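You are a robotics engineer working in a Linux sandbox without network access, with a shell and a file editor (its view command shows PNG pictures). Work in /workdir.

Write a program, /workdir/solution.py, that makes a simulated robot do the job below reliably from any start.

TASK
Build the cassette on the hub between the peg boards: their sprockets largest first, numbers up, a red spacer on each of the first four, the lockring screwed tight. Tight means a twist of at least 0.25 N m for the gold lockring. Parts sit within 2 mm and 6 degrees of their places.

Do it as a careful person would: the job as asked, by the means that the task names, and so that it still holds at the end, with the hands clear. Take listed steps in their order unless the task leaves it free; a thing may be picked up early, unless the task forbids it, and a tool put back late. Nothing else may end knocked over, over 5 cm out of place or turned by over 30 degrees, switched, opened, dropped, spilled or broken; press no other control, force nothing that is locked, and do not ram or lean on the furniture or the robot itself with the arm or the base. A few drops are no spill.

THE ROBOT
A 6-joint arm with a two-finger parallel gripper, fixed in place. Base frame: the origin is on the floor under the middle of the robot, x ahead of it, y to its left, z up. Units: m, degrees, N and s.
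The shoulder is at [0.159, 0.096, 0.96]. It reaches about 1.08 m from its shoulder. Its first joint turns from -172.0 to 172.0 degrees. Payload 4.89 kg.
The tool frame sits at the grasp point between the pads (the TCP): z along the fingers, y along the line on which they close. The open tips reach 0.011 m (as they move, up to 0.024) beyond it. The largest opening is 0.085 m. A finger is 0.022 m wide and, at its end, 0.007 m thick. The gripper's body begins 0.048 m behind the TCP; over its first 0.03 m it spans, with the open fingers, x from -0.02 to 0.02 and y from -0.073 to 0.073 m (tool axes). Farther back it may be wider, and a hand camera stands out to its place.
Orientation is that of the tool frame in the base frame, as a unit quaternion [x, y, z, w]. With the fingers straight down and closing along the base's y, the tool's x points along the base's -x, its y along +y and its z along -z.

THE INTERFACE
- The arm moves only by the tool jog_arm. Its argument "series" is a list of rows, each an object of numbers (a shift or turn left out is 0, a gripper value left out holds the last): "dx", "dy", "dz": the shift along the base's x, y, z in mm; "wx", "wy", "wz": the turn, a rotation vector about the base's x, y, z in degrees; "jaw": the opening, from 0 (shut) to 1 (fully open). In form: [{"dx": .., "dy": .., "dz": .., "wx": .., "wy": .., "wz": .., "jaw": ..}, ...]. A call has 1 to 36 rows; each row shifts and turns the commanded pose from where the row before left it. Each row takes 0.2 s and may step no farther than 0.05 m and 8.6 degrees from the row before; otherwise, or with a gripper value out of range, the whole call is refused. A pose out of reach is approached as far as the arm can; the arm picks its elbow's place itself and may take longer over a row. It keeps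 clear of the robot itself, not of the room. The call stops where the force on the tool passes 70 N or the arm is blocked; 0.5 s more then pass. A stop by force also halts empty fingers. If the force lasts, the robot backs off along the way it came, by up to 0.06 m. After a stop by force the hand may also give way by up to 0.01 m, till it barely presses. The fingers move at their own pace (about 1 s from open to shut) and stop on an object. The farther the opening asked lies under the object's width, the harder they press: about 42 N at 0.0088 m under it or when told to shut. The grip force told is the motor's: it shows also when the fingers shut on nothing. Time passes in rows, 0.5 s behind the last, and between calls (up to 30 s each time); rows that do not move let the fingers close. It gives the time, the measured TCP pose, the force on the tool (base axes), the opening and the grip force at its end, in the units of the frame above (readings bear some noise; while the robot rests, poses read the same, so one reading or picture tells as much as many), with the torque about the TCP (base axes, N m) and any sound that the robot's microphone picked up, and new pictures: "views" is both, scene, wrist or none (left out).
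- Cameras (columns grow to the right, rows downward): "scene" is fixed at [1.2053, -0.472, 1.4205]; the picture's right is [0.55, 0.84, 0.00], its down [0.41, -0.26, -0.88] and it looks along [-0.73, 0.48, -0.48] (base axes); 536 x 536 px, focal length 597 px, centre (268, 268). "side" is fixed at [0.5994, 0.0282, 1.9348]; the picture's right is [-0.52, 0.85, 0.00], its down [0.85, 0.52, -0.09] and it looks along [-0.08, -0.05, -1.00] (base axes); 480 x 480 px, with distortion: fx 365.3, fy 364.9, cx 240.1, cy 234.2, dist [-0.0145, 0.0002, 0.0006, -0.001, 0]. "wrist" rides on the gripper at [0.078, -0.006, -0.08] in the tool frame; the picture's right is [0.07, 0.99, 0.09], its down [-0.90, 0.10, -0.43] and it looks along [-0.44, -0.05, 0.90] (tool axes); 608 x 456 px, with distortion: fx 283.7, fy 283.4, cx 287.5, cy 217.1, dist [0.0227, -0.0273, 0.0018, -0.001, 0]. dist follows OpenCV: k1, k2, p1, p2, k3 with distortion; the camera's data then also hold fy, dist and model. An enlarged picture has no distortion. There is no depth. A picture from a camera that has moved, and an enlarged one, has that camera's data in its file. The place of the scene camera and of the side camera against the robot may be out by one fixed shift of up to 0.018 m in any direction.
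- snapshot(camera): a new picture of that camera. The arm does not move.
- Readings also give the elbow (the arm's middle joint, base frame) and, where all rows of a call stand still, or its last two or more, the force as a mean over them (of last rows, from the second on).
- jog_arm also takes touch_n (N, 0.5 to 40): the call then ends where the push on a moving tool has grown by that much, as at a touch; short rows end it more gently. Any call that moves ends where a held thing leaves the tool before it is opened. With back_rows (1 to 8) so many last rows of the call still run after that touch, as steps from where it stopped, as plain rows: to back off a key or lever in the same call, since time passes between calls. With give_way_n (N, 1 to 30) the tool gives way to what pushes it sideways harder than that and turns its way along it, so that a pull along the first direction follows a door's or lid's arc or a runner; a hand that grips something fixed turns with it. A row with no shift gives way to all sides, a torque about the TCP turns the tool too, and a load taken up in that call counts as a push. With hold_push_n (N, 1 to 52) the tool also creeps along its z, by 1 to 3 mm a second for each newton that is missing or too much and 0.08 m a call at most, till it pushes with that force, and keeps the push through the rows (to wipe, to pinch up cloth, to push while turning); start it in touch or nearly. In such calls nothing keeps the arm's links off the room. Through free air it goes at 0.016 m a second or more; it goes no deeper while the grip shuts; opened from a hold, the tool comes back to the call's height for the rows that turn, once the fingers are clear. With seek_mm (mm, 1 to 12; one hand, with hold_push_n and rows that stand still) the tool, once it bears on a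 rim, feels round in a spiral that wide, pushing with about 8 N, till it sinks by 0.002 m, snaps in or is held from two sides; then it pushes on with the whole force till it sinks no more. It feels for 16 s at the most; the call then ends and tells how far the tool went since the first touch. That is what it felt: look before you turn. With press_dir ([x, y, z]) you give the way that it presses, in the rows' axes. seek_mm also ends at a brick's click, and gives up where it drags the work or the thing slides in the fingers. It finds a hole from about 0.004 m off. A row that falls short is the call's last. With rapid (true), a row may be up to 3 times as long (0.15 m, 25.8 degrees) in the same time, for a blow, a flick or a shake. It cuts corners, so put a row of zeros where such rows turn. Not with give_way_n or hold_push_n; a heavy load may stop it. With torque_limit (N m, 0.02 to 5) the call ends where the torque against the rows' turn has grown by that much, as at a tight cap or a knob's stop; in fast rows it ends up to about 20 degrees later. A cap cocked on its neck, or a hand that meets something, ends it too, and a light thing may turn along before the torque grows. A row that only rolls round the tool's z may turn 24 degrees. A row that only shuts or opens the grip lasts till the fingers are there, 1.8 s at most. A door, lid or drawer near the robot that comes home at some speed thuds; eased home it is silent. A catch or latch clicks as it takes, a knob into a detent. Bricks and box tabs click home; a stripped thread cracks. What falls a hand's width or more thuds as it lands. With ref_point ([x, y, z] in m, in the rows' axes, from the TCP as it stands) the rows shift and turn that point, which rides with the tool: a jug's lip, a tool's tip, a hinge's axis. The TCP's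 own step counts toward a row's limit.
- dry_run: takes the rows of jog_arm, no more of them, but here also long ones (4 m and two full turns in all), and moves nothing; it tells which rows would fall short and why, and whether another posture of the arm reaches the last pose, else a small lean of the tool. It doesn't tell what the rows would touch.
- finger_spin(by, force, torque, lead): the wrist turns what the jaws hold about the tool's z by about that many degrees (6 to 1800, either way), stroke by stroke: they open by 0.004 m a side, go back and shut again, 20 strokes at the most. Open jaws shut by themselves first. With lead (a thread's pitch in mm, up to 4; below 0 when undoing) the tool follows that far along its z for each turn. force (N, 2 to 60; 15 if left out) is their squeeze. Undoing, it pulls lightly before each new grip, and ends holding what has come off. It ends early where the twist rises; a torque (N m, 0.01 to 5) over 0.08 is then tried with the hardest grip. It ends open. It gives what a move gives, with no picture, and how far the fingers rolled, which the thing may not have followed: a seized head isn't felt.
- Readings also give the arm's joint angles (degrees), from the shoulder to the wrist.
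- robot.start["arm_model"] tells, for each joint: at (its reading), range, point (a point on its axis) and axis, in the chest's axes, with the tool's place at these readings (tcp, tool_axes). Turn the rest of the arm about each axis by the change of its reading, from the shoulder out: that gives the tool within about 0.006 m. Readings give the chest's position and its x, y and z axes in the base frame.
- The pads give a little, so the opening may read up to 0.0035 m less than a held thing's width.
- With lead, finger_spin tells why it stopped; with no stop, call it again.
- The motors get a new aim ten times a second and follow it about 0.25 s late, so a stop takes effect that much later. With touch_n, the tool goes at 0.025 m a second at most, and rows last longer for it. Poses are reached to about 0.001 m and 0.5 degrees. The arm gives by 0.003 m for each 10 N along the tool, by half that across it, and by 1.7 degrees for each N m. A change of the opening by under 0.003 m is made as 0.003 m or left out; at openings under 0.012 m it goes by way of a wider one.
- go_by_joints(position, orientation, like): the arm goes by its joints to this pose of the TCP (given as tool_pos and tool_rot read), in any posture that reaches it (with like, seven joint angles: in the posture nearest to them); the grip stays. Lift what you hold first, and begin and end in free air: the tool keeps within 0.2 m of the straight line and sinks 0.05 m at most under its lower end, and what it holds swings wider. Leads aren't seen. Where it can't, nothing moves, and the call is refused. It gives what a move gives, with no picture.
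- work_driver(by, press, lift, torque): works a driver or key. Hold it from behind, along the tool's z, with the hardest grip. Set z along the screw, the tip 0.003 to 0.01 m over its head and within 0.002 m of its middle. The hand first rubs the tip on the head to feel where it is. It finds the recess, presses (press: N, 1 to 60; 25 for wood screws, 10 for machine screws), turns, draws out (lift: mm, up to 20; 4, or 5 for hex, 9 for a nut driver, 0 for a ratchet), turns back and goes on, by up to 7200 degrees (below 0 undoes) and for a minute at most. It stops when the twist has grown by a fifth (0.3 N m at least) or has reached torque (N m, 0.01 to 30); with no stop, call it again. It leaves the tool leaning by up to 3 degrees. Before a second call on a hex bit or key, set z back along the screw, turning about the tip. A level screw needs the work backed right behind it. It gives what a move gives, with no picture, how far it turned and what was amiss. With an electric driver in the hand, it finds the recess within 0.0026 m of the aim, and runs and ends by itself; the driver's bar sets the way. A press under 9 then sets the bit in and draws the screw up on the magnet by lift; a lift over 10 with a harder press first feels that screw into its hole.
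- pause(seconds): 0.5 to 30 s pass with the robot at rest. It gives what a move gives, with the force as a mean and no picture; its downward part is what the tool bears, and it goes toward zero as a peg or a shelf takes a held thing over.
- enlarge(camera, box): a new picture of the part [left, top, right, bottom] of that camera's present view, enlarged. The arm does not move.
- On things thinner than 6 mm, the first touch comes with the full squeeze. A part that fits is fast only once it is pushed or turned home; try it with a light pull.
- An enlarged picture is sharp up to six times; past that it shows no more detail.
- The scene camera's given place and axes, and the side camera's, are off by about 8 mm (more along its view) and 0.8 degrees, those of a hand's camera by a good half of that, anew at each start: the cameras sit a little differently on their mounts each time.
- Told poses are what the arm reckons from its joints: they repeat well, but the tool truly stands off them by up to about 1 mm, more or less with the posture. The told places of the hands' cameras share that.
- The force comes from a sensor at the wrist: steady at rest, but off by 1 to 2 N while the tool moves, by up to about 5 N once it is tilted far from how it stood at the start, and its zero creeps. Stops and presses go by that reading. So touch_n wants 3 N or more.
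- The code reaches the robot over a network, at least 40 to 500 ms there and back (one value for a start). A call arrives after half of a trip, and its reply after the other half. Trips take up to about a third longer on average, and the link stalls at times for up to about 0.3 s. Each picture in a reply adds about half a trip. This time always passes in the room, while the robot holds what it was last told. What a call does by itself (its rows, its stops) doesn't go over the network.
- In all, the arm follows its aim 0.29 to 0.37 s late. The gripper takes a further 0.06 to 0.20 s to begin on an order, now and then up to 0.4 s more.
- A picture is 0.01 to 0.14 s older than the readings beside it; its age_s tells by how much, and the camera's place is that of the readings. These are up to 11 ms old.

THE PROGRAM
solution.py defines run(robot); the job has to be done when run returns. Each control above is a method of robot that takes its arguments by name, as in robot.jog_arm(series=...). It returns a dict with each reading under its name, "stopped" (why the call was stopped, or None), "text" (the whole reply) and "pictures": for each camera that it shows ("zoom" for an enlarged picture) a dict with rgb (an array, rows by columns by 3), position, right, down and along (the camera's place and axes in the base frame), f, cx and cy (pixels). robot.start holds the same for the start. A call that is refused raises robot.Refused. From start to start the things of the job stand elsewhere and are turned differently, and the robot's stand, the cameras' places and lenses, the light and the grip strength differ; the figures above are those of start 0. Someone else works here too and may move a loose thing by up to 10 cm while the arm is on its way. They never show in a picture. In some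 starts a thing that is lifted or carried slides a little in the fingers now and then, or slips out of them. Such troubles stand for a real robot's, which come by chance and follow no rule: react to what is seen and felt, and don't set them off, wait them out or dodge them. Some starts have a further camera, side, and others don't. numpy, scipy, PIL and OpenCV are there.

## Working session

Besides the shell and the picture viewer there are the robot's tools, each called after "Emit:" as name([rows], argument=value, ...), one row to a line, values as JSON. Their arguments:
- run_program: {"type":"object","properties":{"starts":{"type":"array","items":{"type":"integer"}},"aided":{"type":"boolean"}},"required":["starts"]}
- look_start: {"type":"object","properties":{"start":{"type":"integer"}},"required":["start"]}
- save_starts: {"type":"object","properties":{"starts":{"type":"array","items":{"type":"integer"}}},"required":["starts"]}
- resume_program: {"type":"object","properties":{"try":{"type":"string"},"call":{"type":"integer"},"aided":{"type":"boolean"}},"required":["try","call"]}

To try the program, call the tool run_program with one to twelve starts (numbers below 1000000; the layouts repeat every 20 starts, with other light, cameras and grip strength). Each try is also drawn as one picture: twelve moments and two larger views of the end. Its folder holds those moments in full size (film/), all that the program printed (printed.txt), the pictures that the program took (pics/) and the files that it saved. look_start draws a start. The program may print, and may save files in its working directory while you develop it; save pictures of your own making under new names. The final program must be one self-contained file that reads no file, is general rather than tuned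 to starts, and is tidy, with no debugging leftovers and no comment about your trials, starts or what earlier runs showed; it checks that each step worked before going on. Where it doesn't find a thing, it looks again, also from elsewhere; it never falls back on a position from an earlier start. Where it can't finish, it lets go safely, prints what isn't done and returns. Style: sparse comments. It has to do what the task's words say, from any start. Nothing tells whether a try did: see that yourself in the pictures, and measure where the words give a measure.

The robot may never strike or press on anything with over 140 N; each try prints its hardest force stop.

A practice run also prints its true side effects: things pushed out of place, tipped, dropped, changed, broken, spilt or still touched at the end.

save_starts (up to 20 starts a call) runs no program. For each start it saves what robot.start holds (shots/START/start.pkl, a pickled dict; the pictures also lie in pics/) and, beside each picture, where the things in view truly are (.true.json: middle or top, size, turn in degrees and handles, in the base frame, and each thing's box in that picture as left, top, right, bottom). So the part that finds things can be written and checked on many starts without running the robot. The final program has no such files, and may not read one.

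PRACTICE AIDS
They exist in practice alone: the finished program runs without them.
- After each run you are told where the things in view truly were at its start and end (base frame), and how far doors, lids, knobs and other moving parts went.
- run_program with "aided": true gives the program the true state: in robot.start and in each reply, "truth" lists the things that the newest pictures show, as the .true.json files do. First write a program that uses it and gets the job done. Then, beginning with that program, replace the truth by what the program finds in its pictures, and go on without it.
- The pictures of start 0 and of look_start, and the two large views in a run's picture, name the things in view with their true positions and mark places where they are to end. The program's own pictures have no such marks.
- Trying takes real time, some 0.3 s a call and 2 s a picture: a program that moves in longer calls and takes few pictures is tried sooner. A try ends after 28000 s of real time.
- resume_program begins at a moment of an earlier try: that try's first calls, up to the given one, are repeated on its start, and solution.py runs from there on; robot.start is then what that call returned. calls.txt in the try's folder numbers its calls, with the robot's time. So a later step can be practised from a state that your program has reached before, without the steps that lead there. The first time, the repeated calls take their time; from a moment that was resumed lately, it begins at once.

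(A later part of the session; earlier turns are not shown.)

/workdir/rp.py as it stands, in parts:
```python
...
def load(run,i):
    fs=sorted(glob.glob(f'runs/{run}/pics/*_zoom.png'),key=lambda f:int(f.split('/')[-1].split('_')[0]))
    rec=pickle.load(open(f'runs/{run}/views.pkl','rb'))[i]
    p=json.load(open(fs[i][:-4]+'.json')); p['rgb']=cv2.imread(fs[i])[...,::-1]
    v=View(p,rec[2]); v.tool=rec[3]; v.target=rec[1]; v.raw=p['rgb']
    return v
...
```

```bash
cd /workdir && cat src/b_arm.py src/dev.py lg.py vw.py rp.py
```

```text
# --------------------------------------------------------------------- arm

OPENING = 85.1
DOWN = frame(turn=(0, 180, 0))


class Trouble(Exception):
    """A step did not work out."""


def tip_reach(opening):
    """How far the fingertips stand out beyond the TCP."""
    return 11 + np.sqrt(57.15 ** 2 - (opening / 2 - 5) ** 2) - 43.1


def hand_boxes(opening):
    """One side of the hand as spans in the tool frame: finger, links, body, wrist and camera."""
    inner, tip = opening / 2, tip_reach(opening)
    return [((-11, 11), (inner, inner + 8), (tip - 38, tip)),
            ((-20, 20), (inner - 4, inner + 26), (-48, tip - 38)),
            ((-20, 20), (0, 73), (-78, -48)),
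            ((-40, 40), (0, 45), (-150, -78)),
            ((55, 100), (0, 28), (-110, -68))]


def hand_points(opening):
    grids = [np.meshgrid(*[np.linspace(*span, 7) for span in box]) for box in hand_boxes(opening)]
    points = np.vstack([np.stack(grid, -1).reshape(-1, 3) for grid in grids])
    return np.vstack([points, points * [1, -1, 1]])


def backed(tool, distance):
    return tool @ frame((0, 0, -distance))


def upright(place, yaw):
    return spin(yaw, place) @ DOWN


def heading(tool):
    return yaw_of(tool @ DOWN)


class Arm:
    def __init__(self, robot):
        self.robot = robot
        self.read(robot.start)
        self.lens = robot.snapshot(camera="wrist")["pictures"]["wrist"]
        self.aim = self.pose.copy()
        self.mount = inv(self.pose) @ camera_pose(self.lens)
        self.fix = np.eye(4)
        self.blinds = []

    def read(self, reply):
        self.reply = reply
        self.pose = frame(np.multiply(reply["tool_pos"], 1000), Rotation.from_quat(reply["tool_rot"]).as_rotvec(degrees=True))
        self.force = np.array(reply.get("mean force", reply["contact_force"]))
        self.opening = reply["grip_width"] * 1000

    def move(self, *poses, step=22.0, rest=1, **options):
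        """Goes straight from pose to pose; tells whether it got to the last."""
        rows, aims = [], [self.aim]
        for pose in poses:
            start = aims[-1]
            shift, turn = pose[:3, 3] - start[:3, 3], turn_between(start, pose)
            count = int(np.ceil(max(norm(shift) / step, norm(turn) / 7.5, 1)))
            for k in range(1, count + 1):
                rows.append(dict(zip(("dx", "dy", "dz", "wx", "wy", "wz"), (np.r_[shift, turn] / count).tolist())))
                aims.append(frame(start[:3, 3] + shift * k / count, turn * k / count) @ frame(-start[:3, 3]) @ start)
        rows += [{"dx": 0.0}] * rest
        aims += aims[-1:] * rest
        for first in range(0, len(rows), 36):
            self.read(self.robot.jog_arm(series=rows[first:first + 36], **options))
            self.aim = aims[min(first + 36, len(rows))].copy()
            lag = self.pose[:3, 3] - self.aim[:3, 3]
            if self.reply["stopped"] or norm(lag) > 3 + 0.35 * norm(self.force) or norm(turn_between(self.pose, self.aim)) > 3:
                self.aim = self.pose.copy()
                return False
        if rest and norm(self.force) < 2.5:
            self.aim[:3, 3] += 0.2 * lag
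        return True

    def go(self, *poses, **options):
        if not self.move(*poses, **options):
            raise Trouble(self.reply["stopped"] or "a pose was out of reach")

    def settle(self, pose):
        """Goes to a pose as exactly as the arm's steps allow."""
        self.go(pose, step=4, rest=2)
        for _ in range(3):
            if norm(self.pose[:2, 3] - pose[:2, 3]) < 0.6 and abs(self.pose[2, 3] - pose[2, 3]) < 0.7:
                break
            self.aim[:3, 3] += 0.5 * (self.pose[:3, 3] - self.aim[:3, 3])
            self.go(pose, rest=2)
        self.aim[:3, 3] = pose[:3, 3]

    def grip(self, opening):
        self.read(self.robot.jog_arm(series=[{"jaw": float(np.clip(opening / OPENING, 0, 1))}, {"dx": 0.0}]))
        if self.reply["stopped"]:
            self.aim = self.pose.copy()

    def twist(self, torque):
        """Screws on what is between the fingers; tells why that stopped, if it did."""
        self.read(self.robot.finger_spin(by=1800, force=30, torque=torque, lead=THREAD_PITCH))
        self.aim = self.pose.copy()
        log(' spin', self.reply['text'][self.reply['text'].find('fingers rolled'):].replace('\n', ' | '), self.pose[:3, 3], self.reply['joint angles'][-1])
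        return self.reply["stopped"]

    def wrist_turn(self, tool):
        """Roughly how far the last joint stands from the middle of its range at a pose."""
        bearings = [np.degrees(np.arctan2(pose[1, 3], pose[0, 3])) for pose in (tool, self.pose)]
        return wrap(heading(tool) - self.reply["joint angles"][0] - bearings[0] + bearings[1], 360)

    def look(self, target=None, radius=0.0):
        """The hand camera's picture, enlarged round a point if one is given."""
        size = np.array(self.lens["rgb"].shape[1::-1])
        middle, half = size / 2, size / 2 - [8, 6]
        if target is not None:
            local = put(inv(self.pose @ self.mount @ self.fix), target + circle(radius)[:, :3])
            pixels = [self.lens["cx"], self.lens["cy"]] + self.lens["f"] * local[:, :2] / np.maximum(local[:, 2:], 20)
            half = half * np.clip((np.ptp(pixels, axis=0) / 2 / half).max(), 0.17, 1)
            middle = np.clip((pixels.min(0) + pixels.max(0)) / 2, half, size - half)
        box = np.round(np.r_[middle - half, middle + half]).astype(int).tolist()
        view = View(self.robot.enlarge(camera="wrist", box=box)["pictures"]["zoom"], self.fix)
        self.pose = view.told @ inv(self.mount)
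        view.blinds = self.blinds + [behind_box(self.pose @ spin(side), box)
                                     for side in (0, 180) for box in hand_boxes(self.opening)[:2]]
        return view


import pickle as _pickle, traceback as _tb
_LOG = []
_VIEWS = []
np.set_printoptions(precision=2, suppress=True, linewidth=200, legacy='1.25')
def log(*a):
    _LOG.append(' '.join(f'{x:.2f}' if isinstance(x, (float, np.floating)) else str(x) for x in a))
_look = Arm.look
def _look2(self, target=None, radius=0.0):
    v = _look(self, target, radius)
    _VIEWS.append((len(_LOG), target, self.fix, self.pose))
    log(f'   #view {len(_VIEWS) - 1} t={self.reply["time_s"]}')
    return v
Arm.look = _look2
_read = Arm.read
def _read2(self, reply):
    _read(self, reply)
    extra = [l for l in reply['text'].split('\n') if l.split(':')[0] not in ('time_s', 'tool_pos', 'tool_rot', 'contact_force', 'mean force', 'torque', 'grip_width', 'grasp_force', 'joint angles', 'elbow', 'chest position', 'chest axes', 'fingers rolled', 'strokes') and not l.startswith('joints allow')]
    if extra: log('   NOTE', reply['time_s'], ' | '.join(extra)[:200])
Arm.read = _read2
_run = run
def run(robot):
    try:
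        _run(robot)
    except Exception:
        log('CRASH', _tb.format_exc())
        raise
    finally:
        open('log.txt', 'w').write('\n'.join(_LOG) + '\n')
        _pickle.dump(_VIEWS, open('views.pkl', 'wb'))
import sys,re,glob
import numpy as np
def arr(s): return np.array(s.split(),float)
for d in sorted(sum([glob.glob(f'runs/{a}*') for a in sys.argv[1:]],[]),key=lambda d:(d[:8],int(d.split('start')[-1].split('_')[0]))):
    try: L=open(d+'/log.txt').read().split('\n')
    except FileNotFoundError: print(d,'no log'); continue
    out=[];view=None;n=0;seats=[];sup=[];t=0;name=''
    for l in L:
        m=re.match(r'\s+#view (\d+) t=([\d.]+)',l)
        if m: view=m.group(1);t=m.group(2); continue
        A=re.findall(r'\[([-\d. e+]*)\]',l)
        if l.startswith('hub'): s=l.split()[-1]
        elif l.startswith('inventory') and l!='inventory 11': out.append(l)
        elif l.startswith('DONE'): n+=1
        elif l.startswith((' hand')):
            sup.append(float(l.split()[1]))
            if np.abs(arr(A[0])).max()>1.6 or np.abs(arr(A[1])[:2]).max()>2.5: out.append(f'#{n} v{view} slid {arr(A[0]).round(1)} {arr(A[1]).round(0)}')
        elif l.startswith(' seat'):
            o=arr(A[0]); tl=float(l.split(']')[1].split()[0])
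            if (abs(o[2])>1.3 or tl>3 or np.hypot(*o[:2])>1.5):
                if not(n==10 and 1<o[2]<4 and tl<3): out.append(f'#{n} v{view} unseated {l[6:]}')
            else: seats.append(o[2])
        elif l.startswith(('TROUBLE','CRASH','DROP','FLIP')): out.append(f'#{n} v{view} '+l.replace('; the commanded pose is now the measured one','')[:150])
        elif 'NOTE' in l and 'as much as was asked' not in l and 'torque asked' not in l and 'left the tool' not in l: out.append(f'#{n} v{view} '+l.strip()[:120])
    print(d[5:],'s',s,'done',n,'t',t,'seat z %.1f..%.1f'%(min(seats or [0]),max(seats or [0])),'hand>=',min(sup or [0]),open(d+'/printed.txt').read().strip()[:70].replace('The cassette is built and its lockring is tight.','OK'))
    for o in out[:14]: print('    ',o)
import sys,glob,subprocess
run=sys.argv[1]; idx=[int(a) for a in sys.argv[2:]]
fs=sorted(glob.glob(f'runs/{run}/pics/*_zoom.png'))
n=len(idx); cols=min(n,3) if n!=4 else 2
subprocess.run(['python3','mont.py','view/a.png',str(cols),str(800 if n<=2 else 640 if n==4 else 520)]+[fs[i] for i in idx])
import sys,glob,json,pickle,cv2,numpy as np
sys.path.insert(0,'/workdir')
from solution import *
from mont import mont
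def load(run,i):
    fs=sorted(glob.glob(f'runs/{run}/pics/*_zoom.png'),key=lambda f:int(f.split('/')[-1].split('_')[0]))
    rec=pickle.load(open(f'runs/{run}/views.pkl','rb'))[i]
    p=json.load(open(fs[i][:-4]+'.json')); p['rgb']=cv2.imread(fs[i])[...,::-1]
    v=View(p,rec[2]); v.tool=rec[3]; v.target=rec[1]; v.raw=p['rgb']
    return v
def draw(v,outlines,z=2):
    im=cv2.resize(np.ascontiguousarray(v.raw[...,::-1]),None,fx=z,fy=z,interpolation=cv2.INTER_CUBIC)
    for o,c in zip(outlines,[(0,255,0),(255,0,255),(255,255,0),(0,255,255)]*9):
        for p in v.pixels(o[:,:3]): cv2.circle(im,tuple(np.round((p+.5)*z*16-8).astype(int).tolist()),20,c,-1,cv2.LINE_AA,4)
    return im
```

```bash
cd /workdir && cat src/c_job.py
```

```text
# --------------------------------------------------------------------- job

BOARD_SPOTS = ((0, -190), (0, 190), (-60, 0))
WIDER_SPOTS = ((-130, -230), (-130, 230), (30, 0), (-30, -340), (-70, 320))


class Lost(Trouble):
    """A thing is nowhere to be seen."""


def apart(one, other):
    return norm(one[:2, 3] - other[:2, 3])


def touching(points, posts):
    """How many points lie inside upright posts given as (pose of the top, radius, height)."""
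    count = 0
    for top, radius, height in posts:
        offsets = points - top[:3, 3]
        count += np.sum((norm(offsets[:, :2], axis=1) < radius) & (offsets[:, 2] < 0) & (offsets[:, 2] > -height))
    return count


class Job:
    def __init__(self, robot):
        self.arm = Arm(robot)
        self.hub = self.held = self.origin = None
        self.waiting, self.stack, self.homes, self.misses = [], [], [], []
        self.tight = False

    # ---- the hub

    def find_hub(self):
        arm = self.arm
        bench = arm.reply["chest position"][2] * 1000 - 80
        for yaw in (0, -30, 30, -15, 15, -50, 50):
            arm.go(upright(polar(440, yaw, bench + 350), yaw))
            options = []
            for spot in blue_spots(arm.look(), spin(yaw, polar(620, yaw, bench + 45)), 380):
                top = frame((*spot[:2], bench + HUB_HEIGHT))
                options += match(arm.look(top[:3, 3], 70), top, 45, 0.6, hub_top(1), np.arange(0.85, 1.16, 0.03))
                log('blue', yaw, spot, options[-1][0], options[-1][1][:3, 3])
                options[-1] = options[-1][0], spot
            if options and best_of(options)[0] > 0.3 and self.measure_hub(best_of(options)[1]):
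                return
        raise Lost("the hub was not found")

    def measure_hub(self, spot):
        arm = self.arm
        eye = (DOWN @ arm.mount)[:3, 3]
        arm.move(upright(spot + [0, 0, 270] - eye, 0))
        score, flange = match(arm.look(spot, 75), frame(spot + [0, 0, 23]), 45, 0.7, circle(FLANGE_RADIUS),
                              np.arange(0.9, 1.16, 0.02))[0]
        if score < 0.5:
            return False
        first = guess = np.r_[flange[:2, 3], spot[2] + 23 + FLANGE_DEPTH]

        def view_from(pose, radius):
            arm.go(pose, rest=2)
            return arm.look(guess - [0, 0, 12], radius)

        views = [view_from(upright(guess + offset, 0), 48) for offset in ([0, 0, 170] - eye, [0, 0, 130])]
        guess = triangulate_hub(views, guess)
        if norm(guess - first) > 35:
            return False
        for turn, lean in ((0, (0, 0)), (80, (0, 0)), (0, (22, 0)), (0, (0, -18)), (0, (-22, 0)), (-80, (0, 0))):
            above = upright((0, 0, 58 if any(lean) else 45), 0)
            views.append(view_from(spin(turn, guess) @ frame(turn=(*lean, 0)) @ above, 38))
        support, fix, top, scale = calibrate(views, guess)
        log('hub', score, support, fix[:3, 3], top, 'guess', first - top, guess - top, f'{scale:.4f}')
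        if support < 0.45:
            arm.go(upright(guess + [0, 0, 150], 0))
            return False
        arm.fix, arm.blinds, self.scale = fix, [behind_post(top, 16.3 * scale)], scale
        self.hub = spin(spline_angle(views, top, scale) + SPLINE_PITCH / 2, top)
        log('spline', yaw_of(self.hub), [float(spline_angle([v], top, scale)) for v in views[2:]])
        self.bench = self.floor = top[2] - HUB_HEIGHT * scale
        self.level = top[2] - HUB_SEAT * scale
        self.cruise = top[2] + 55
        return True

    def on_hub(self, pose):
        return apart(pose, self.hub) < 20 and pose[2, 3] > self.level - 10

    def seat_of(self, part):
        return frame((*self.hub[:2, 3], self.level + (part.band if part.kind == "lockring" else part.height)))

    def is_seated(self, part):
        offset = part.pose[:3, 3] - self.seat_of(part)[:3, 3]
        if self.on_hub(part.pose): log(' seat', offset, tilt_of(part.pose), wrap(yaw_of(part.pose) - yaw_of(self.hub), 40))
        return norm(offset[:2]) < 1.5 and abs(offset[2]) < 1.3 and tilt_of(part.pose) < 3

    # ---- finding parts

    def travel(self, goal, feel=False):
        """Backs out, crosses above everything and goes in; to a new place it feels its way."""
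        arm = self.arm
        height = max(self.cruise, min(goal[2, 3], arm.aim[2, 3]))
        start, end = [backed(pose, max(0, height - pose[2, 3]) / -pose[2, 2]) for pose in (arm.aim, goal)]
        turn = wrap(heading(end) - heading(start), 360)
        turn += 360 * round((arm.wrist_turn(end) - arm.wrist_turn(start) - turn) / 360)
        halfway = upright((start + end)[:3, 3] / 2, heading(start) + turn / 2)
        way = [start, halfway, end, goal] if abs(turn) > 100 else [start, end, goal]
        arm.go(*way, rest=2, **({"touch_n": 10} if feel else {}))

    def is_new_place(self, pose):
        return all(apart(pose, known) > 12 for known in self.homes + [self.hub]) or tilt_of(pose) > 5

    def recognise(self, part, guess, half):
        """Looks closely at a place and notes the part's pose if it is there."""
        view = self.arm.look(guess[:3, 3], part.radius + half + 2)
        support, pose = locate(view, part, guess, half)
        log(part.name, 'seen', support, pose[:3, 3], 'off', pose[:3, 3] - guess[:3, 3], 'tilt', tilt_of(pose), 'yaw', yaw_of(pose), colour_fits(view, part, pose))
        if support < SEEN or pose[2, 3] < self.bench - 8:
            return False
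        if not (has_lugs if part.teeth else colour_fits)(view, part, pose) and not (part.teeth and self.on_hub(pose)):
            return False
        part.pose = pose
        return True

    def scan(self, parts, place, half, angles=(0,)):
        """Looks from high up for those parts whose pose is not known."""
        wanted = {part.name: part for part in parts if part.pose is None}.values()
        if not wanted:
            return
        middle = frame((*place, self.bench + 25))
        self.arm.grip(OPENING)
        self.travel(middle @ upright((-50, 0, 250), 0) if norm(place) < 800 else
                    upright((*(place * 750 / norm(place)), self.bench + 275), 0))
        view = self.arm.look(middle[:3, 3], half)
        sightings = [(score, pose, part.name) for part in wanted for lean in tilts(*angles)
                     for score, pose in match_part(view, part, middle @ lean, 1.25 * half, 0.9, np.arange(0.93, 1.13, 0.027), 5)
                     if score > 0.3 and colour_fits(view, part, pose)]
        sightings.sort(key=lambda sighting: -sighting[0])
        log('sightings', [(n[:3], round(s, 2), *np.round(p[:3, 3]).astype(int).tolist()) for s, p, n in sightings[:10]])
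        taken, tried = [], []
        for score, rough, name in sightings:
            part = next((part for part in parts if part.name == name and part.pose is None), None)
            ruled_out = taken + [pose for pose, other in tried if other == name]
            if part is None or any(apart(rough, pose) < 20 for pose in ruled_out):
                continue
            if len(tried) == 4 or (len(parts) > 1 and score < 0.42):
                break
            if self.recognise(part, rough, 10):
                taken.append(part.pose)
            else:
                tried.append((rough, name))

    def confirm(self, part):
        """Whether the part is seen from close above its last known place, from one side or another."""
        for turn in (0, 50, -50) if self.on_hub(part.pose) else (0, 50):
            self.travel(upright((*part.pose[:2, 3], self.cruise), turn), self.is_new_place(part.pose))
            if self.recognise(part, part.pose, 18):
                return True
        return False

    def find(self, part):
        if part.pose is not None and self.confirm(part):
            return
        centre = self.hub[:2, 3]
        searches = [(self.arm.pose[:2, 3], 100, angles) for angles in ((0,), (14, 28, 42))]
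        searches += [(centre + spot, 185, (0,)) for spot in BOARD_SPOTS + WIDER_SPOTS]
        searches += [(centre + spot, 185, (14, 28)) for spot in BOARD_SPOTS]
        for search in searches:
            part.pose = None
            self.scan([part], *search)
            if part.pose is not None and self.confirm(part):
                return
        part.pose = self.seat_of(part)
        if not self.confirm(part):
            raise Lost(f"the {part.name} was not found")

    # ---- picking

    def grasp(self, part):
        """The tool pose and width that take a part by its rim, clear of what stands around."""
        pose, width, turns = part.pose, 2 * part.radius, np.arange(0, 360, 15) - yaw_of(part.pose)
        if part.teeth:
            # The toothed rim bears on the pads like a twelve-sided ring.
            width, turns = 2 * (part.radius - 0.65) * np.cos(np.radians(15)), np.arange(15, 360, 30)
        full = part.band - 2 if part.kind == "lockring" else part.band + 4
        options = []
        for turn in turns:
            for lean in (0, -10, 10, -20, 20, -32, 32):
                for depth in np.arange(full, 1.9, -1):
                    tool = pose @ spin(turn) @ frame(turn=(0, lean, 0)) @ upright((0, 0, tip_reach(width) - depth), 0)
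                    cost = abs(heading(tool)) / 8 + abs(lean) + 2 * max(0, tilt_of(tool @ DOWN) - 12) + 4 * (full - depth)
                    cost += 25 * sum(apart(tool, miss) < 12 and norm(turn_between(tool, miss)) < 25 for miss in self.misses)
                    if abs(self.arm.wrist_turn(tool)) < 160:
                        options.append((cost, tool, depth))

        underside = put(pose, circle(part.radius, -part.height)[:, :3])[:, 2].min()
        ground = np.clip(underside, self.bench - 2, self.bench + BOARD * self.scale) - 0.4
        hub = [(self.hub, SPLINE_RADIUS + 1, 110), (raised(self.hub, -FLANGE_DEPTH + 3), FLANGE_RADIUS + 3, 70)]
        hub += [(other.pose, other.radius + 3, 14) for other in self.stack if other.teeth]
        loose = [(raised(home, 2), 19, 60) for home in self.homes if apart(home, pose) > 8 and home[2, 3] > self.bench + 20]
        loose += [(other.pose, other.radius + 2, 18) for other in self.waiting[1:] if other.pose is not None]
        hand = np.vstack([hand_points(width), hand_points(min(width + 9, OPENING))])
        swept = np.vstack([hand - [0, 0, back] for back in (0, 7, 35, 70)])
        best = np.inf, None, None
        for cost, tool, depth in sorted(options, key=lambda option: option[0]):
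            if cost < best[0]:
                cost += 60 * max(0, ground - put(tool, hand)[:, 2].min())
            if cost < best[0]:
                cost += 20 * np.sqrt(touching(put(tool, hand), loose))
            if cost < best[0]:
                cost += 100 * np.sqrt(touching(put(tool, swept), hub))
            if cost < best[0]:
                best = cost, tool, depth
        _, tool, depth = best
        log(' grasp', best[0], 'depth', depth, 'heading', heading(tool), 'tilt', tilt_of(tool @ DOWN), 'ground', ground - self.bench)
        return tool, width, depth < full

    def straddle(self, tool, width, centre):
        """Lowers the open fingers round the part. With little room, one goes first and nudges it along."""
        arm = self.arm
        room = arm.opening - width
        if room > 6.5:
            way = [backed(tool, 10), tool]
        else:
            pad = frame((0, arm.opening / 2, centre[2]))
            way = [tool @ frame((0, gap - room / 2, -back)) @ pad @ frame(turn=(lean, 0, 0)) @ inv(pad)
                   for gap, back, lean in ((1.6, 10, 6), (1.6, 0, 6), (-0.8, 0, 6), (-2, 0, 2), (room / 2 - 2, 0, 0))]
        arm.settle(way[0])
        arm.move(*way[1:], step=2 if room > 6.5 else 0.8, touch_n=6)
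        log(' at', (inv(tool) @ arm.pose)[:3, 3], arm.force, 'room', room)
        return -(inv(tool) @ arm.pose)[2, 3]

    def pick(self, part):
        arm = self.arm
        before = part.pose
        tool, width, shallow = self.grasp(part)
        self.misses.append(tool)
        arm.grip(width + 9)
        self.travel(backed(tool, 14), self.is_new_place(before) or shallow)
        if not self.recognise(part, before, 5) or norm(part.pose - before) > 4 or norm(turn_between(before, part.pose)) > 6:
            self.misses.pop()
            raise Trouble(f"the {part.name} has moved")
        held = inv(tool) @ before
        tool = backed(part.pose @ inv(held), -1.2 * shallow)
        short = self.straddle(tool, width, held[:3, 3])
        if tip_reach(width) - held[2, 3] + 1.2 * shallow - short < 1.5:
            raise Trouble(f"a finger landed on something beside the {part.name}")
        arm.grip(0)
        log(' shut', arm.opening, 'expect', width, arm.force, arm.reply['grasp_force'])
        if abs(arm.opening - width) > 4:
            raise Trouble(f"the fingers missed the {part.name}")
        self.held, self.origin = frame((0, 0, max(0, short - 1.2 * shallow))) @ held, arm.pose
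        if self.on_hub(part.pose):
            level = spin(yaw_of(part.pose), (*self.hub[:2, 3], part.pose[2, 3] + 2)) @ inv(self.held)
            arm.go(level, raised(level, max(0, self.hub[2, 3] - part.pose[2, 3]) + 12), step=1.5, touch_n=15)
        else:
            arm.go(backed(arm.aim, 12), step=4, rest=0)
        self.misses.pop()

    def check_grip(self, part):
        """Measures anew how the part sits in the fingers."""
        arm = self.arm
        view = arm.look((arm.pose @ self.held)[:3, 3], part.radius + 10)
        support, pose = locate(view, part, arm.pose @ self.held, 12)
        new = inv(arm.pose) @ pose
        log(' hand', support, new[:3, 3] - self.held[:3, 3], turn_between(self.held, new), 'w', arm.opening, 'vs hub', pose[:3, 3] - self.hub[:3, 3], tilt_of(pose), 'F', arm.force)
        if support < SEEN:
            raise Trouble(f"the {part.name} is not seen in the fingers")
        self.held, part.pose = inv(arm.pose) @ pose, pose

    def let_go(self):
        self.arm.grip(self.arm.opening + 9)
        self.held = None

    def free_hand(self, part):
        """After a mishap: puts down what is still held, or notes that it fell."""
        arm = self.arm
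        if self.held is None:
            if arm.reply["grasp_force"] > 5:
                arm.grip(max(arm.opening, 2 * part.radius) + 9)
            return
        arm.grip(0)
        if arm.opening < 1.5 * part.radius:
            self.held = None
            part.pose = self.seat_of(part) if apart(arm.pose, self.hub) < 45 else None
            return
        self.travel(backed(self.origin, 20), feel=True)
        arm.move(self.origin, step=2, touch_n=4)
        part.pose = arm.pose @ self.held
        self.let_go()

    # ---- placing

    def tool_for(self, part, height, back=0.0, dip=0.0):
        """The tool pose that holds the part's underside over the hub, set back and with its near edge dipped."""
        yaw = yaw_of(DOWN @ self.held)
        if part.teeth:
            yaw -= wrap(yaw - yaw_of(self.hub), SPLINE_PITCH)
        underside = frame(self.hub[:3, 3] + [-back, 0, height], (0, -dip, 0))
        return underside @ spin(yaw, (0, 0, part.height)) @ inv(self.held)

    def lowest(self, part):
        """How low the held part's underside can go before it, or a fingertip, meets the stack."""
        points = put(self.tool_for(part, 0), hand_points(self.arm.opening))
        tips = points[norm(points[:, :2] - self.hub[:2, 3], axis=1) < 55, 2].min()
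        return max(self.seat_of(part)[2, 3] - part.height - self.hub[2, 3], self.floor - tips) + 0.8

    def thread_on(self, part):
        """Starts the held part on the hub. A thin sprocket is hooked on by its near edge first."""
        arm = self.arm
        self.travel(self.tool_for(part, 16))
        for _ in range(5):
            self.check_grip(part)
            depth = max(-3.7 if part.kind == "spacer" else -3, self.lowest(part))
            path = [(max(4, depth + 2), 0, 0), (depth, 0, 0)]
            if part.teeth and part.height == part.band and depth < -1.5:
                path[:1] = (5, 2, 6), (0.3, 2, 6), (0.3, -0.7, 6), (-1.5, -0.5, 3)
            way = [self.tool_for(part, *point) for point in path]
            arm.settle(way[0])
            arm.move(*way[1:], step=1, rest=2, touch_n=8)
            self.check_grip(part)
            under = put(part.pose, (0, 0, -part.height)) - self.hub[:3, 3]
            if under[2] < depth + 1.3 and norm(under[:2]) < 1.5 and tilt_of(part.pose) < 5:
                return under[2]
            arm.go(raised(arm.aim, 8), step=2, rest=2)
        raise Trouble(f"the {part.name} does not go onto the hub")

    def place(self, part):
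        arm = self.arm
        height = self.thread_on(part)
        yaw = yaw_of(part.pose) - (wrap(yaw_of(part.pose) - yaw_of(self.hub), SPLINE_PITCH) if part.teeth else 0)
        tool = spin(yaw, (*self.hub[:2, 3], part.pose[2, 3])) @ inv(self.held)
        goal = raised(tool, min(0, self.lowest(part) - height))
        arm.move(tool, goal, step=1.5, touch_n=5)
        log(' down', self.lowest(part), arm.pose[:3, 3] - goal[:3, 3], arm.force)
        self.let_go()
        part.pose = self.seat_of(part) @ spin(yaw)

    def screw_down(self, part):
        arm = self.arm
        width = 2 * part.radius
        tool = upright((*self.hub[:2, 3], part.pose[2, 3] + tip_reach(width) - part.band + 3), 0)
        arm.grip(width + 9)
        self.travel(backed(tool, 14))
        if self.straddle(tool, width, None) > 2:
            raise Trouble("a finger landed on the lockring")
        arm.grip(0)
        arm.move(backed(arm.aim, -2), step=0.7, touch_n=4)
        for _ in range(4):
            stop = arm.twist(TIGHTENING_TORQUE)
            if stop:
                self.tight = "torque asked" in stop
                break

    def install(self, part):
        """Looks where the part is and does what is still missing, until it is seen in its place."""
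        self.misses = []
        for _ in range(10):
            try:
                self.find(part)
                if self.is_seated(part) and (self.tight or part.kind != "lockring"):
                    return
                above = part.pose[2, 3] - self.seat_of(part)[2, 3]
                if part.kind == "lockring" and apart(part.pose, self.hub) < 2 and above < 5 and tilt_of(part.pose) < 5:
                    self.screw_down(part)
                else:
                    self.pick(part)
                    self.place(part)
            except Lost:
                raise
            except Trouble as trouble:
                log('TROUBLE', trouble, self.arm.pose[:3, 3] - self.hub[:3, 3], self.arm.opening)
                self.free_hand(part)
        raise Trouble(f"the {part.name} could not be put in its place")

    def build(self):
        self.find_hub()
        for k, teeth in enumerate(TEETH):
            self.waiting.append(Part("sprocket", self.scale, teeth))
            if k < SPACERS:
                self.waiting.append(Part("spacer", self.scale))
        self.waiting.append(Part("lockring", self.scale))
        for spot in BOARD_SPOTS:
            self.scan(self.waiting, self.hub[:2, 3] + spot, 185)
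        self.homes = [part.pose for part in self.waiting if part.pose is not None]
        log('inventory', len(self.homes))
        while self.waiting:
            part = self.waiting[0]
            self.install(part)
            log('DONE', part.name)
            self.stack.append(self.waiting.pop(0))
            self.level += part.height
            if part.teeth:
                self.floor = self.level

    def withdraw(self):
        if self.hub is not None:
            self.travel(upright(self.hub[:3, 3] + [-60, 0, 170], 0))


def run(robot):
    job = Job(robot)
    try:
        job.build()
        print("The cassette is built and its lockring is tight.")
    except (Trouble, robot.Refused) as trouble:
        print(f"Not done: {trouble}. Still to fit:", ", ".join(part.name for part in job.waiting) or "everything")
    try:
        job.withdraw()
    except (Trouble, robot.Refused) as trouble:
        print(f"The hand could not be withdrawn: {trouble}.")
```

View /workdir/start0/pics/000_scene.png

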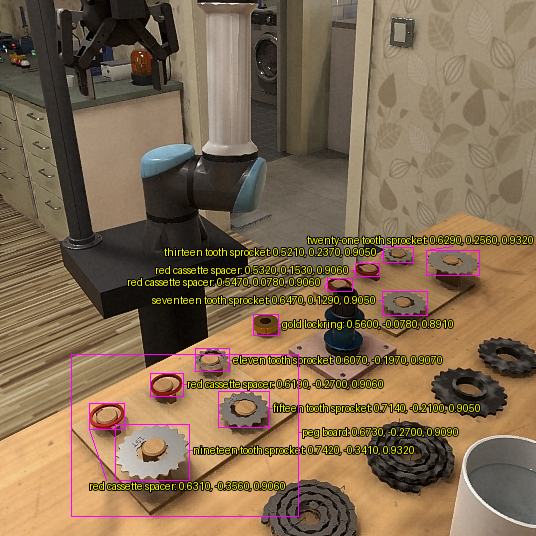

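```bash
cd /workdir && ls runs | tail -20 && ls runs/008*start3* && sed -n 1,140p runs/008*start3*/log.txt
```

```text
003_start0
004_start1
004_start11
004_start16
004_start2
004_start3
004_start5
004_start7
004_start9
005_start0
006_start1
006_start2
006_start3
006_start5
006_start7
006_start9
008_start1
008_start3
008_start5
008_start7
calls.txt
film
film.png
log.txt
pics
printed.txt
solution.py
views.pkl
   #view 0 t=2.9
   #view 1 t=2.9
blue 0 [ 515.72 -262.18  925.  ] 0.94 [ 534.17 -291.31  954.12]
   #view 2 t=2.9
blue 0 [ 851.11 -151.31  925.  ] 0.28 [ 840.76 -121.35  954.12]
   #view 3 t=8.4
   #view 4 t=10.5
   #view 5 t=13.2
   #view 6 t=16.0
   #view 7 t=19.9
   #view 8 t=23.7
   #view 9 t=26.1
   #view 10 t=28.5
   #view 11 t=32.4
hub 0.98 0.75 [ 1.13 -0.91 -7.14] [ 522.45 -276.04  978.88] guess [ 4.11 -1.67  7.32] [ 3.49 -1.1  -5.99] 0.9576
spline 28.50 [8.5, 8.25, 8.25, 8.75, 8.0, 8.5]
   #view 12 t=39.2
sightings [('spa', 0.89, 456, -469, 897), ('spa', 0.87, 475, -546, 897), ('19T', 0.68, 572, -518, 923), ('11T', 0.6, 436, -390, 906), ('15T', 0.5, 543, -397, 897), ('21T', 0.48, 658, -250, 923), ('17T', 0.38, 560, -514, 938), ('15T', 0.36, 646, -512, 938), ('19T', 0.36, 658, -245, 923), ('11T', 0.36, 649, -516, 931)]
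   #view 13 t=39.2
spacer seen 0.93 [ 455.86 -468.47  900.06] off [-0.37  0.09  3.12] tilt 0.36 yaw -0.00 True
   #view 14 t=39.2
spacer seen 0.92 [ 474.96 -545.73  900.12] off [-0.48  0.57  3.18] tilt 0.21 yaw 0.00 True
   #view 15 t=39.2
19T sprocket seen 0.80 [ 570.24 -517.67  925.98] off [-1.74  0.59  3.16] tilt 0.06 yaw -104.75 True
  lugs 0.78
   #view 16 t=39.2
11T sprocket seen 0.72 [ 436.91 -389.57  903.55] off [ 0.44  0.77 -2.47] tilt 0.24 yaw 108.66 True
  lugs 0.66
   #view 17 t=39.2
15T sprocket seen 0.72 [ 541.64 -397.58  899.87] off [-1.01 -0.8   2.93] tilt 0.21 yaw 37.02 True
  lugs 0.84
   #view 18 t=39.2
21T sprocket seen 0.41 [ 669.42 -240.35  911.13] off [ 10.98   9.75 -11.68] tilt 0.11 yaw 179.30 True
   #view 19 t=82.2
sightings [('spa', 0.93, 446, -34, 906), ('spa', 0.91, 446, -102, 897), ('17T', 0.55, 551, -82, 897), ('21T', 0.54, 557, 48, 923), ('13T', 0.48, 452, 47, 897), ('21T', 0.39, 664, -206, 915), ('13T', 0.37, 656, -113, 915), ('17T', 0.36, 669, -116, 906), ('13T', 0.36, 638, -193, 931), ('21T', 0.35, 685, -118, 897)]
   #view 20 t=82.2
spacer seen 0.85 [447.93 -33.54 899.8 ] off [ 1.54  0.71 -6.23] tilt 0.85 yaw -0.02 True
   #view 21 t=82.2
spacer seen 0.89 [ 445.82 -102.74  899.49] off [-0.34 -0.47  2.54] tilt 0.53 yaw -0.01 True
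   #view 22 t=82.2
17T sprocket seen 0.68 [549.89 -81.98 900.  ] off [-1.28  0.35  3.06] tilt 0.05 yaw -81.83 True
  lugs 0.83
   #view 23 t=82.2
21T sprocket seen 0.77 [556.16  47.12 925.66] off [-0.9  -0.76  2.86] tilt 0.17 yaw 101.86 True
  lugs 0.71
   #view 24 t=82.2
13T sprocket seen 0.71 [451.16  45.9  899.95] off [-0.64 -1.07  3.01] tilt 0.24 yaw -81.48 True
  lugs 0.68
   #view 25 t=96.2
sightings [('loc', 0.79, 403, -243, 906)]
   #view 26 t=96.2
lockring seen 0.63 [ 406.09 -241.33  894.13] off [  3.01   1.84 -11.89] tilt 0.18 yaw -0.02 True
inventory 11
   #view 27 t=104.1
21T sprocket seen 0.76 [555.66  46.55 925.65] off [-0.5  -0.57 -0.01] tilt 0.09 yaw 101.78 True
  lugs 0.71
 grasp 0.40 depth 5.92 heading -3.22 tilt 0.09 ground 11.09
   #view 28 t=108.3
21T sprocket seen 0.79 [555.69  46.23 925.68] off [ 0.03 -0.32  0.03] tilt 0.22 yaw 101.81 True
  lugs 0.66
 at [ 0.67 -0.05  0.37] [-0.7  0.2 -0.2] room 6.67
 shut 78.30 expect 78.63 [-0.73 -0.1  -0.26] 30.40
   #view 29 t=125.4
 hand 0.80 [-0.16 -0.3  -0.22] [ 0.53 -0.11 -0.09] w 78.30 vs hub [ 0.22 -1.08 18.1 ] 0.28 F [-0.74  0.67 -1.81]
   #view 30 t=131.3
 hand 0.84 [-0.01  0.01  0.03] [0.01 0.01 0.02] w 78.30 vs hub [ 0.1  -0.59 -0.61] 0.31 F [-0.55  0.81 -2.06]
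 down -26.30 [-0.07 -0.38  0.2 ] [-0.6  0.9 -1.4]
   #view 31 t=140.1
21T sprocket seen 0.80 [ 523.   -275.99  953.8 ] off [0.55 0.05 0.1 ] tilt 0.14 yaw 108.40 True
  lugs 0.70
 seat [0.55 0.05 0.1 ] 0.14 -0.10
DONE 21T sprocket
   #view 32 t=144.2
spacer seen 0.91 [ 455.42 -468.59  900.55] off [-0.44 -0.12  0.49] tilt 0.19 yaw 0.01 True
 grasp 0.00 depth 7.06 heading -0.00 tilt 0.19 ground 11.09
   #view 33 t=149.2
spacer seen 0.82 [ 455.28 -468.77  901.17] off [-0.14 -0.18  0.62] tilt 0.15 yaw 0.01 True
 at [0.16 0.11 0.06] [-0.4  0.8 -1.1] room 9.13
 shut 38.30 expect 39.97 [-0.67  0.52 -1.37] 30.00
   #view 34 t=161.9
 hand 0.81 [ 0.17 -0.29 -0.13] [-0.05  0.33 -0.  ] w 38.30 vs hub [-0.24  0.76 18.79] 0.21 F [-0.9   0.33 -0.81]
   #view 35 t=167.3
 hand 0.78 [-0.06  0.    0.1 ] [-0.02 -0.12  0.  ] w 38.30 vs hub [ 0.21 -0.09 -1.42] 0.11 F [-1.39 -0.23 -0.74]
 down -20.06 [ 0.   -0.27  0.05] [-1.1  0.4 -0.9]
   #view 36 t=174.9
spacer seen 0.83 [ 522.77 -276.1   956.31] off [ 0.32 -0.06 -0.46] tilt 0.24 yaw -0.04 True
 seat [ 0.32 -0.06 -0.46] 0.24 11.46
DONE spacer
   #view 37 t=179.4
19T sprocket seen 0.83 [ 569.97 -517.69  925.93] off [-0.27 -0.02 -0.04] tilt 0.10 yaw -104.76 True
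  lugs 0.73
 grasp 0.03 depth 5.92 heading 0.24 tilt 0.10 ground 11.09
   #view 38 t=184.2
19T sprocket seen 0.74 [ 569.76 -517.84  925.69] off [-0.21 -0.15 -0.24] tilt 0.25 yaw -104.74 True
  lugs 0.54
 at [0.11 0.15 0.09] [-1.5  0.7 -1. ] room 9.14
 shut 71.30 expect 71.36 [-1.35  0.66 -1.14] 30.20
   #view 39 t=197.2
 hand 0.77 [ 0.09 -0.28 -0.  ] [-0.03 -0.07  0.08] w 71.30 vs hub [ 0.08  0.7  18.28] 0.11 F [-1.48  0.22 -2.07]
   #view 40 t=204.7
 hand 0.84 [ 0.   -0.01  0.02] [ 0.    0.03 -0.  ] w 71.30 vs hub [ 0.4   0.04 -0.59] 0.12 F [-1.71  0.93 -1.84]
 down -20.35 [-0.17 -0.07  0.24] [-0.9  0.3 -0.5]
   #view 41 t=212.7
19T sprocket seen 0.60 [ 522.74 -275.98  958.46] off [ 0.29  0.06 -0.22] tilt 0.23 yaw -91.41 True
  lugs 0.64
 seat [ 0.29  0.06 -0.22] 0.23 0.09
DONE 19T sprocket
   #view 42 t=235.2
spacer seen 0.90 [ 474.7  -545.78  900.2 ] off [-0.26 -0.05  0.08] tilt 0.36 yaw 0.02 True
 grasp 0.00 depth 7.06 heading -0.00 tilt 0.36 ground 11.09
   #view 43 t=240.3
spacer seen 0.81 [ 474.03 -545.91  901.08] off [-0.67 -0.13  0.88] tilt 0.17 yaw 0.02 True
 at [-0.28  0.36 -0.03] [-1.1  0.6 -1.3] room 9.13
 shut 39.70 expect 39.97 [-1.02  0.55 -1.04] 30.30
   #view 44 t=252.8
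 hand 0.79 [ 0.3  -0.29  0.01] [-0.09  0.2  -0.  ] w 39.70 vs hub [-0.45  0.07 19.57] 0.23 F [-1.13  0.4  -1.67]
   #view 45 t=262.4
 hand 0.74 [-0.11  0.    0.09] [-0.12  0.79 -0.  ] w 39.70 vs hub [ 0.14  0.1  -1.33] 1.06 F [-2.11  0.34 -1.08]
 down -15.21 [ 0.14 -0.21 -0.65] [-0.3  0.6 -1. ]
   #view 46 t=269.6
spacer seen 0.85 [ 522.97 -275.91  961.58] off [ 0.52  0.13 -0.16] tilt 0.37 yaw -0.21 True
 seat [ 0.52  0.13 -0.16] 0.37 11.29
DONE spacer
   #view 47 t=273.5
17T sprocket seen 0.71 [549.7  -82.31 899.69] off [-0.2  -0.33 -0.31] tilt 0.22 yaw -81.86 True
  lugs 0.83
 grasp 0.86 depth 5.92 heading -6.86 tilt 0.22 ground 11.09
   #view 48 t=278.2
17T sprocket seen 0.74 [549.67 -82.61 899.63] off [-0.03 -0.3  -0.06] tilt 0.23 yaw -81.79 True
  lugs 0.70
 at [ 0.47  0.38 -0.24] [-1.1  0.9 -2.3] room 9.11
 shut 64.00 expect 64.09 [-0.96  1.3   0.49] 30.50
   #view 49 t=292.0
 hand 0.77 [ 1.13 -0.29 -0.28] [ 0.58 -0.28 -0.09] w 64.00 vs hub [-1.48 -0.01 17.53] 0.63 F [-0.85  0.24 -1.9 ]
   #view 50 t=300.8
 hand 0.81 [-0.06 -0.    0.14] [0.01 0.   0.  ] w 64.00 vs hub [ 0.38 -0.1  -1.15] 0.30 F [-1.25  0.05 -0.8 ]
 down -15.02 [ 0.02 -0.5  -0.31] [-1.4  0.5 -1.5]
   #view 51 t=308.6
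17T sprocket seen 0.64 [ 522.99 -276.14  963.4 ] off [ 0.55 -0.1  -0.26] tilt 0.23 yaw -91.65 True
  lugs 0.72
```

```bash
cd /workdir && python3 -c "
import pickle,numpy as np
np.set_printoptions(precision=3,suppress=True,linewidth=200)
for i in (0,5,13,27):
    s=pickle.load(open(f'shots/{i}/start.pkl','rb'))
    m=s['arm_model']
    if i==0: print(m)
    js=m['joints']
    print(i,s['tool_pos'],s['joint angles'],s['chest position'],js[0]['point'])
"; python3 lg.py 006 008
```

```text
{'at': [-45.99, -5.84, 0.0, 79.06, 73.22, 89.99, -46.03], 'range': [[-170.0, 170.0], [-95.0, 112.0], [0.0, 0.0], [2.0, 164.0], [-66.0, 273.0], [-170.0, 170.0], [-175.0, 175.0]], 'point': [[0.06, 0.0, 0.0], [0.1593, 0.0959, 0.0], [0.1593, 0.0959, 0.0], [0.035, 0.036, 0.4228], [0.2957, -0.2339, 0.536], [0.3871, -0.1457, 0.536], [0.4566, -0.2176, 0.436]], 'axis': [[0.0, 0.0, 1.0], [0.7192, 0.6948, 0.0], [0.0, 0.0, 0.0], [0.7192, 0.6948, 0.0], [-0.7192, -0.6948, 0.0], [-0.6948, 0.7192, -0.0001], [0.0001, 0.0, -1.0]], 'slides': [False, False, False, False, False, False, False], 'tcp': [0.4566, -0.2176, 0.294], 'tool_axes': [[-1.0, -0.0008, -0.0001], [-0.0008, 1.0, 0.0], [0.0001, 0.0, -1.0]]}
006_start1 s -6.11 done 0 t 565.9 seat z -0.4..0.4 hand>= 0.37 not done: the 13T sprocket could not be put in its place
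     #0 v60 slid [ 0.9 -0.2 -4.6] [-4. -2. -0.]
     #0 v60 TROUBLE the 13T sprocket is not seen in the fingers [-2.66  0.22 30.33] 52.40
     #0 v61 unseated 0.17 [ 0.46 -0.08  2.71] 1.30 depth 2.83
     #0 v62 unseated 0.20 [-0.11  0.14  3.25] 1.40 depth 2.29
     #0 v63 unseated 0.17 [ 0.44 -0.64  2.77] 1.34 depth 2.77
     #0 v69 TROUBLE the 13T sprocket was not found [-62.58 205.15  54.94] 85.10
     #0 v70 unseated 0.18 [-0.51  0.14  4.41] 0.51 depth 1.16
     #0 v71 unseated 0.21 [0.57 0.33 1.39] 0.36 depth 4.13
     #0 v72 unseated 0.15 [-0.14  0.29  4.74] 0.71 depth 0.83
     #0 v76 TROUBLE the 13T sprocket was not found [-62.99 204.63  54.61] 85.10
     #0 v77 unseated 0.18 [-0.3   0.05  4.68] 0.49 depth 0.89
     #0 v78 unseated 0.21 [0.51 0.28 2.  ] 1.78 depth 3.52
     #0 v79 unseated 0.16 [-0.02 -0.09  3.93] 1.17 depth 1.63
     #0 v83 TROUBLE the 13T sprocket was not found [-63.42 204.17  54.69] 85.10
006_start2 s 5.02 done 0 t 580.3 seat z -0.4..0.9 hand>= 0.57 OK
     #0 v53 unseated 0.41 [-1.34  0.08  6.11] 5.32 depth 1.12
     #0 v54 unseated 0.50 [-0.38 -0.32  2.91] 2.33 depth 4.46
     #0 v55 unseated 0.92 [ 0.2  -0.07  2.93] 5.52 depth 4.45
     #0 v60 TROUBLE the spacer was not found [ 20.59 -23.77  55.23] 48.10
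006_start3 s -1.82 done 0 t 332.1 seat z -1.2..-0.1 hand>= 0.41 not done: the 21T sprocket could not be put in its place
     #0 v15 TROUBLE the 21T sprocket has moved [146.97  57.84 -78.9 ] 85.30
     #0 v21 slid [-7.6 -0.2  8.4] [-10.  11. -85.]
     #0 v21 TROUBLE the 21T sprocket is not seen in the fingers [-23.32   8.13  20.19] 76.40
     #0 v30 TROUBLE the 21T sprocket has moved [146.27  57.57 -80.32] 85.30
     #0 v32 unseated 0.16 [ 0.6   0.47 -1.74] 1.61 depth 27.98
     #0 v39 TROUBLE the 21T sprocket has moved [146.39  56.28 -80.23] 85.30
     #0 v41 unseated 0.15 [ 0.56  0.47 -1.49] 1.38 depth 27.74
006_start5 s 64.84 done 0 t 36.3 seat z 0.0..0.0 hand>= 0 not done: a pose was out of reach
     #0 v11 NOTE 40.50 out of reach, approached as far as the arm can: row 10 (row 10: joint 3 at its end (1 is at the shoulder); sh
006_start7 s 10.04 done 0 t 311.4 seat z -0.6..1.3 hand>= 0.37 not done: the 21T sprocket could not be put in its place
     #0 v15 TROUBLE the fingers missed the 21T sprocket [  89.66 -274.62  -47.9 ] 47.90
     #0 v18 unseated 0.15 [ 0.42 -0.06 -2.07] 0.48 depth 28.35
     #0 v21 slid [ 3.2 -0.2  0.4] [  0.   0. -51.]
     #0 v21 TROUBLE the 21T sprocket is not seen in the fingers [-23.67 -10.28  21.47] 81.30
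     #0 v22 unseated 0.15 [-0.06 -0.01  4.57] 0.61 depth 21.77
     #0 v23 unseated 0.15 [ 0.02 -0.34  3.24] 0.69 depth 23.09
     #0 v24 unseated 0.16 [-0.1  -0.24  2.79] 0.77 depth 23.54
     #0 v30 TROUBLE stopped in row 3: the held thing left the tool [ 120.16 -275.02  -36.5 ] 52.90
     #0 v31 unseated 0.17 [ 0.   -0.17  2.24] 0.70 depth 24.08
     #0 v32 unseated 0.17 [-0.04 -0.11  3.78] 0.65 depth 22.55
     #0 v38 TROUBLE the 21T sprocket was not found [131.94 198.9   56.41] 85.20
     #0 v40 unseated 0.15 [-0.2   0.02  4.02] 0.64 depth 22.32
     #0 v41 unseated 0.17 [0.22 0.06 3.16] 0.82 depth 23.16
006_start9 s -5.07 done 0 t 570.7 seat z -0.2..0.6 hand>= 0.54 OK
008_start1 s 1.0135 done 11 t 974.6 seat z -0.3..0.4 hand>= 0.65 OK
     #0 v30 TROUBLE stopped in row 22: the held thing left the tool [ 0.41 -0.1  23.34] 61.20
008_start3 s 0.9576 done 11 t 720.9 seat z -0.7..0.1 hand>= 0.65 OK
008_start5 s 0.9698 done 0 t 101.2 seat z 0.0..0.0 hand>= 0 Not done: a pose was out of reach. Still to fit: 21T sprocket, spacer,
     #0 v25 NOTE 94.70 out of reach, approached as far as the arm can: row 3 (row 3: joint 3 at its end (1 is at the shoulder); shor
     #0 v25 TROUBLE a pose was out of reach [  61.5  -325.06   54.64] 85.10
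     #0 v27 NOTE 113.80 out of reach, approached as far as the arm can: row 5 (row 5: joint 3 at its end (1 is at the shoulder); sho
     #0 v27 TROUBLE a pose was out of reach [  62.   -327.76   45.04] 79.40
     #0 v27 NOTE 116.30 out of reach, approached as far as the arm can: row 2 (row 2: joint 3 at its end (1 is at the shoulder); sho
008_start7 s 1.0105 done 11 t 681.1 seat z -0.2..0.6 hand>= 0.7 OK
     #10 v80 unseated [0.09 0.06 4.29] 0.27 -3.94Traceback (most recent call last):
  File "<string>", line 8, in <module>
    js=m['joints']
       ~^^^^^^^^^^
KeyError: 'joints'
```

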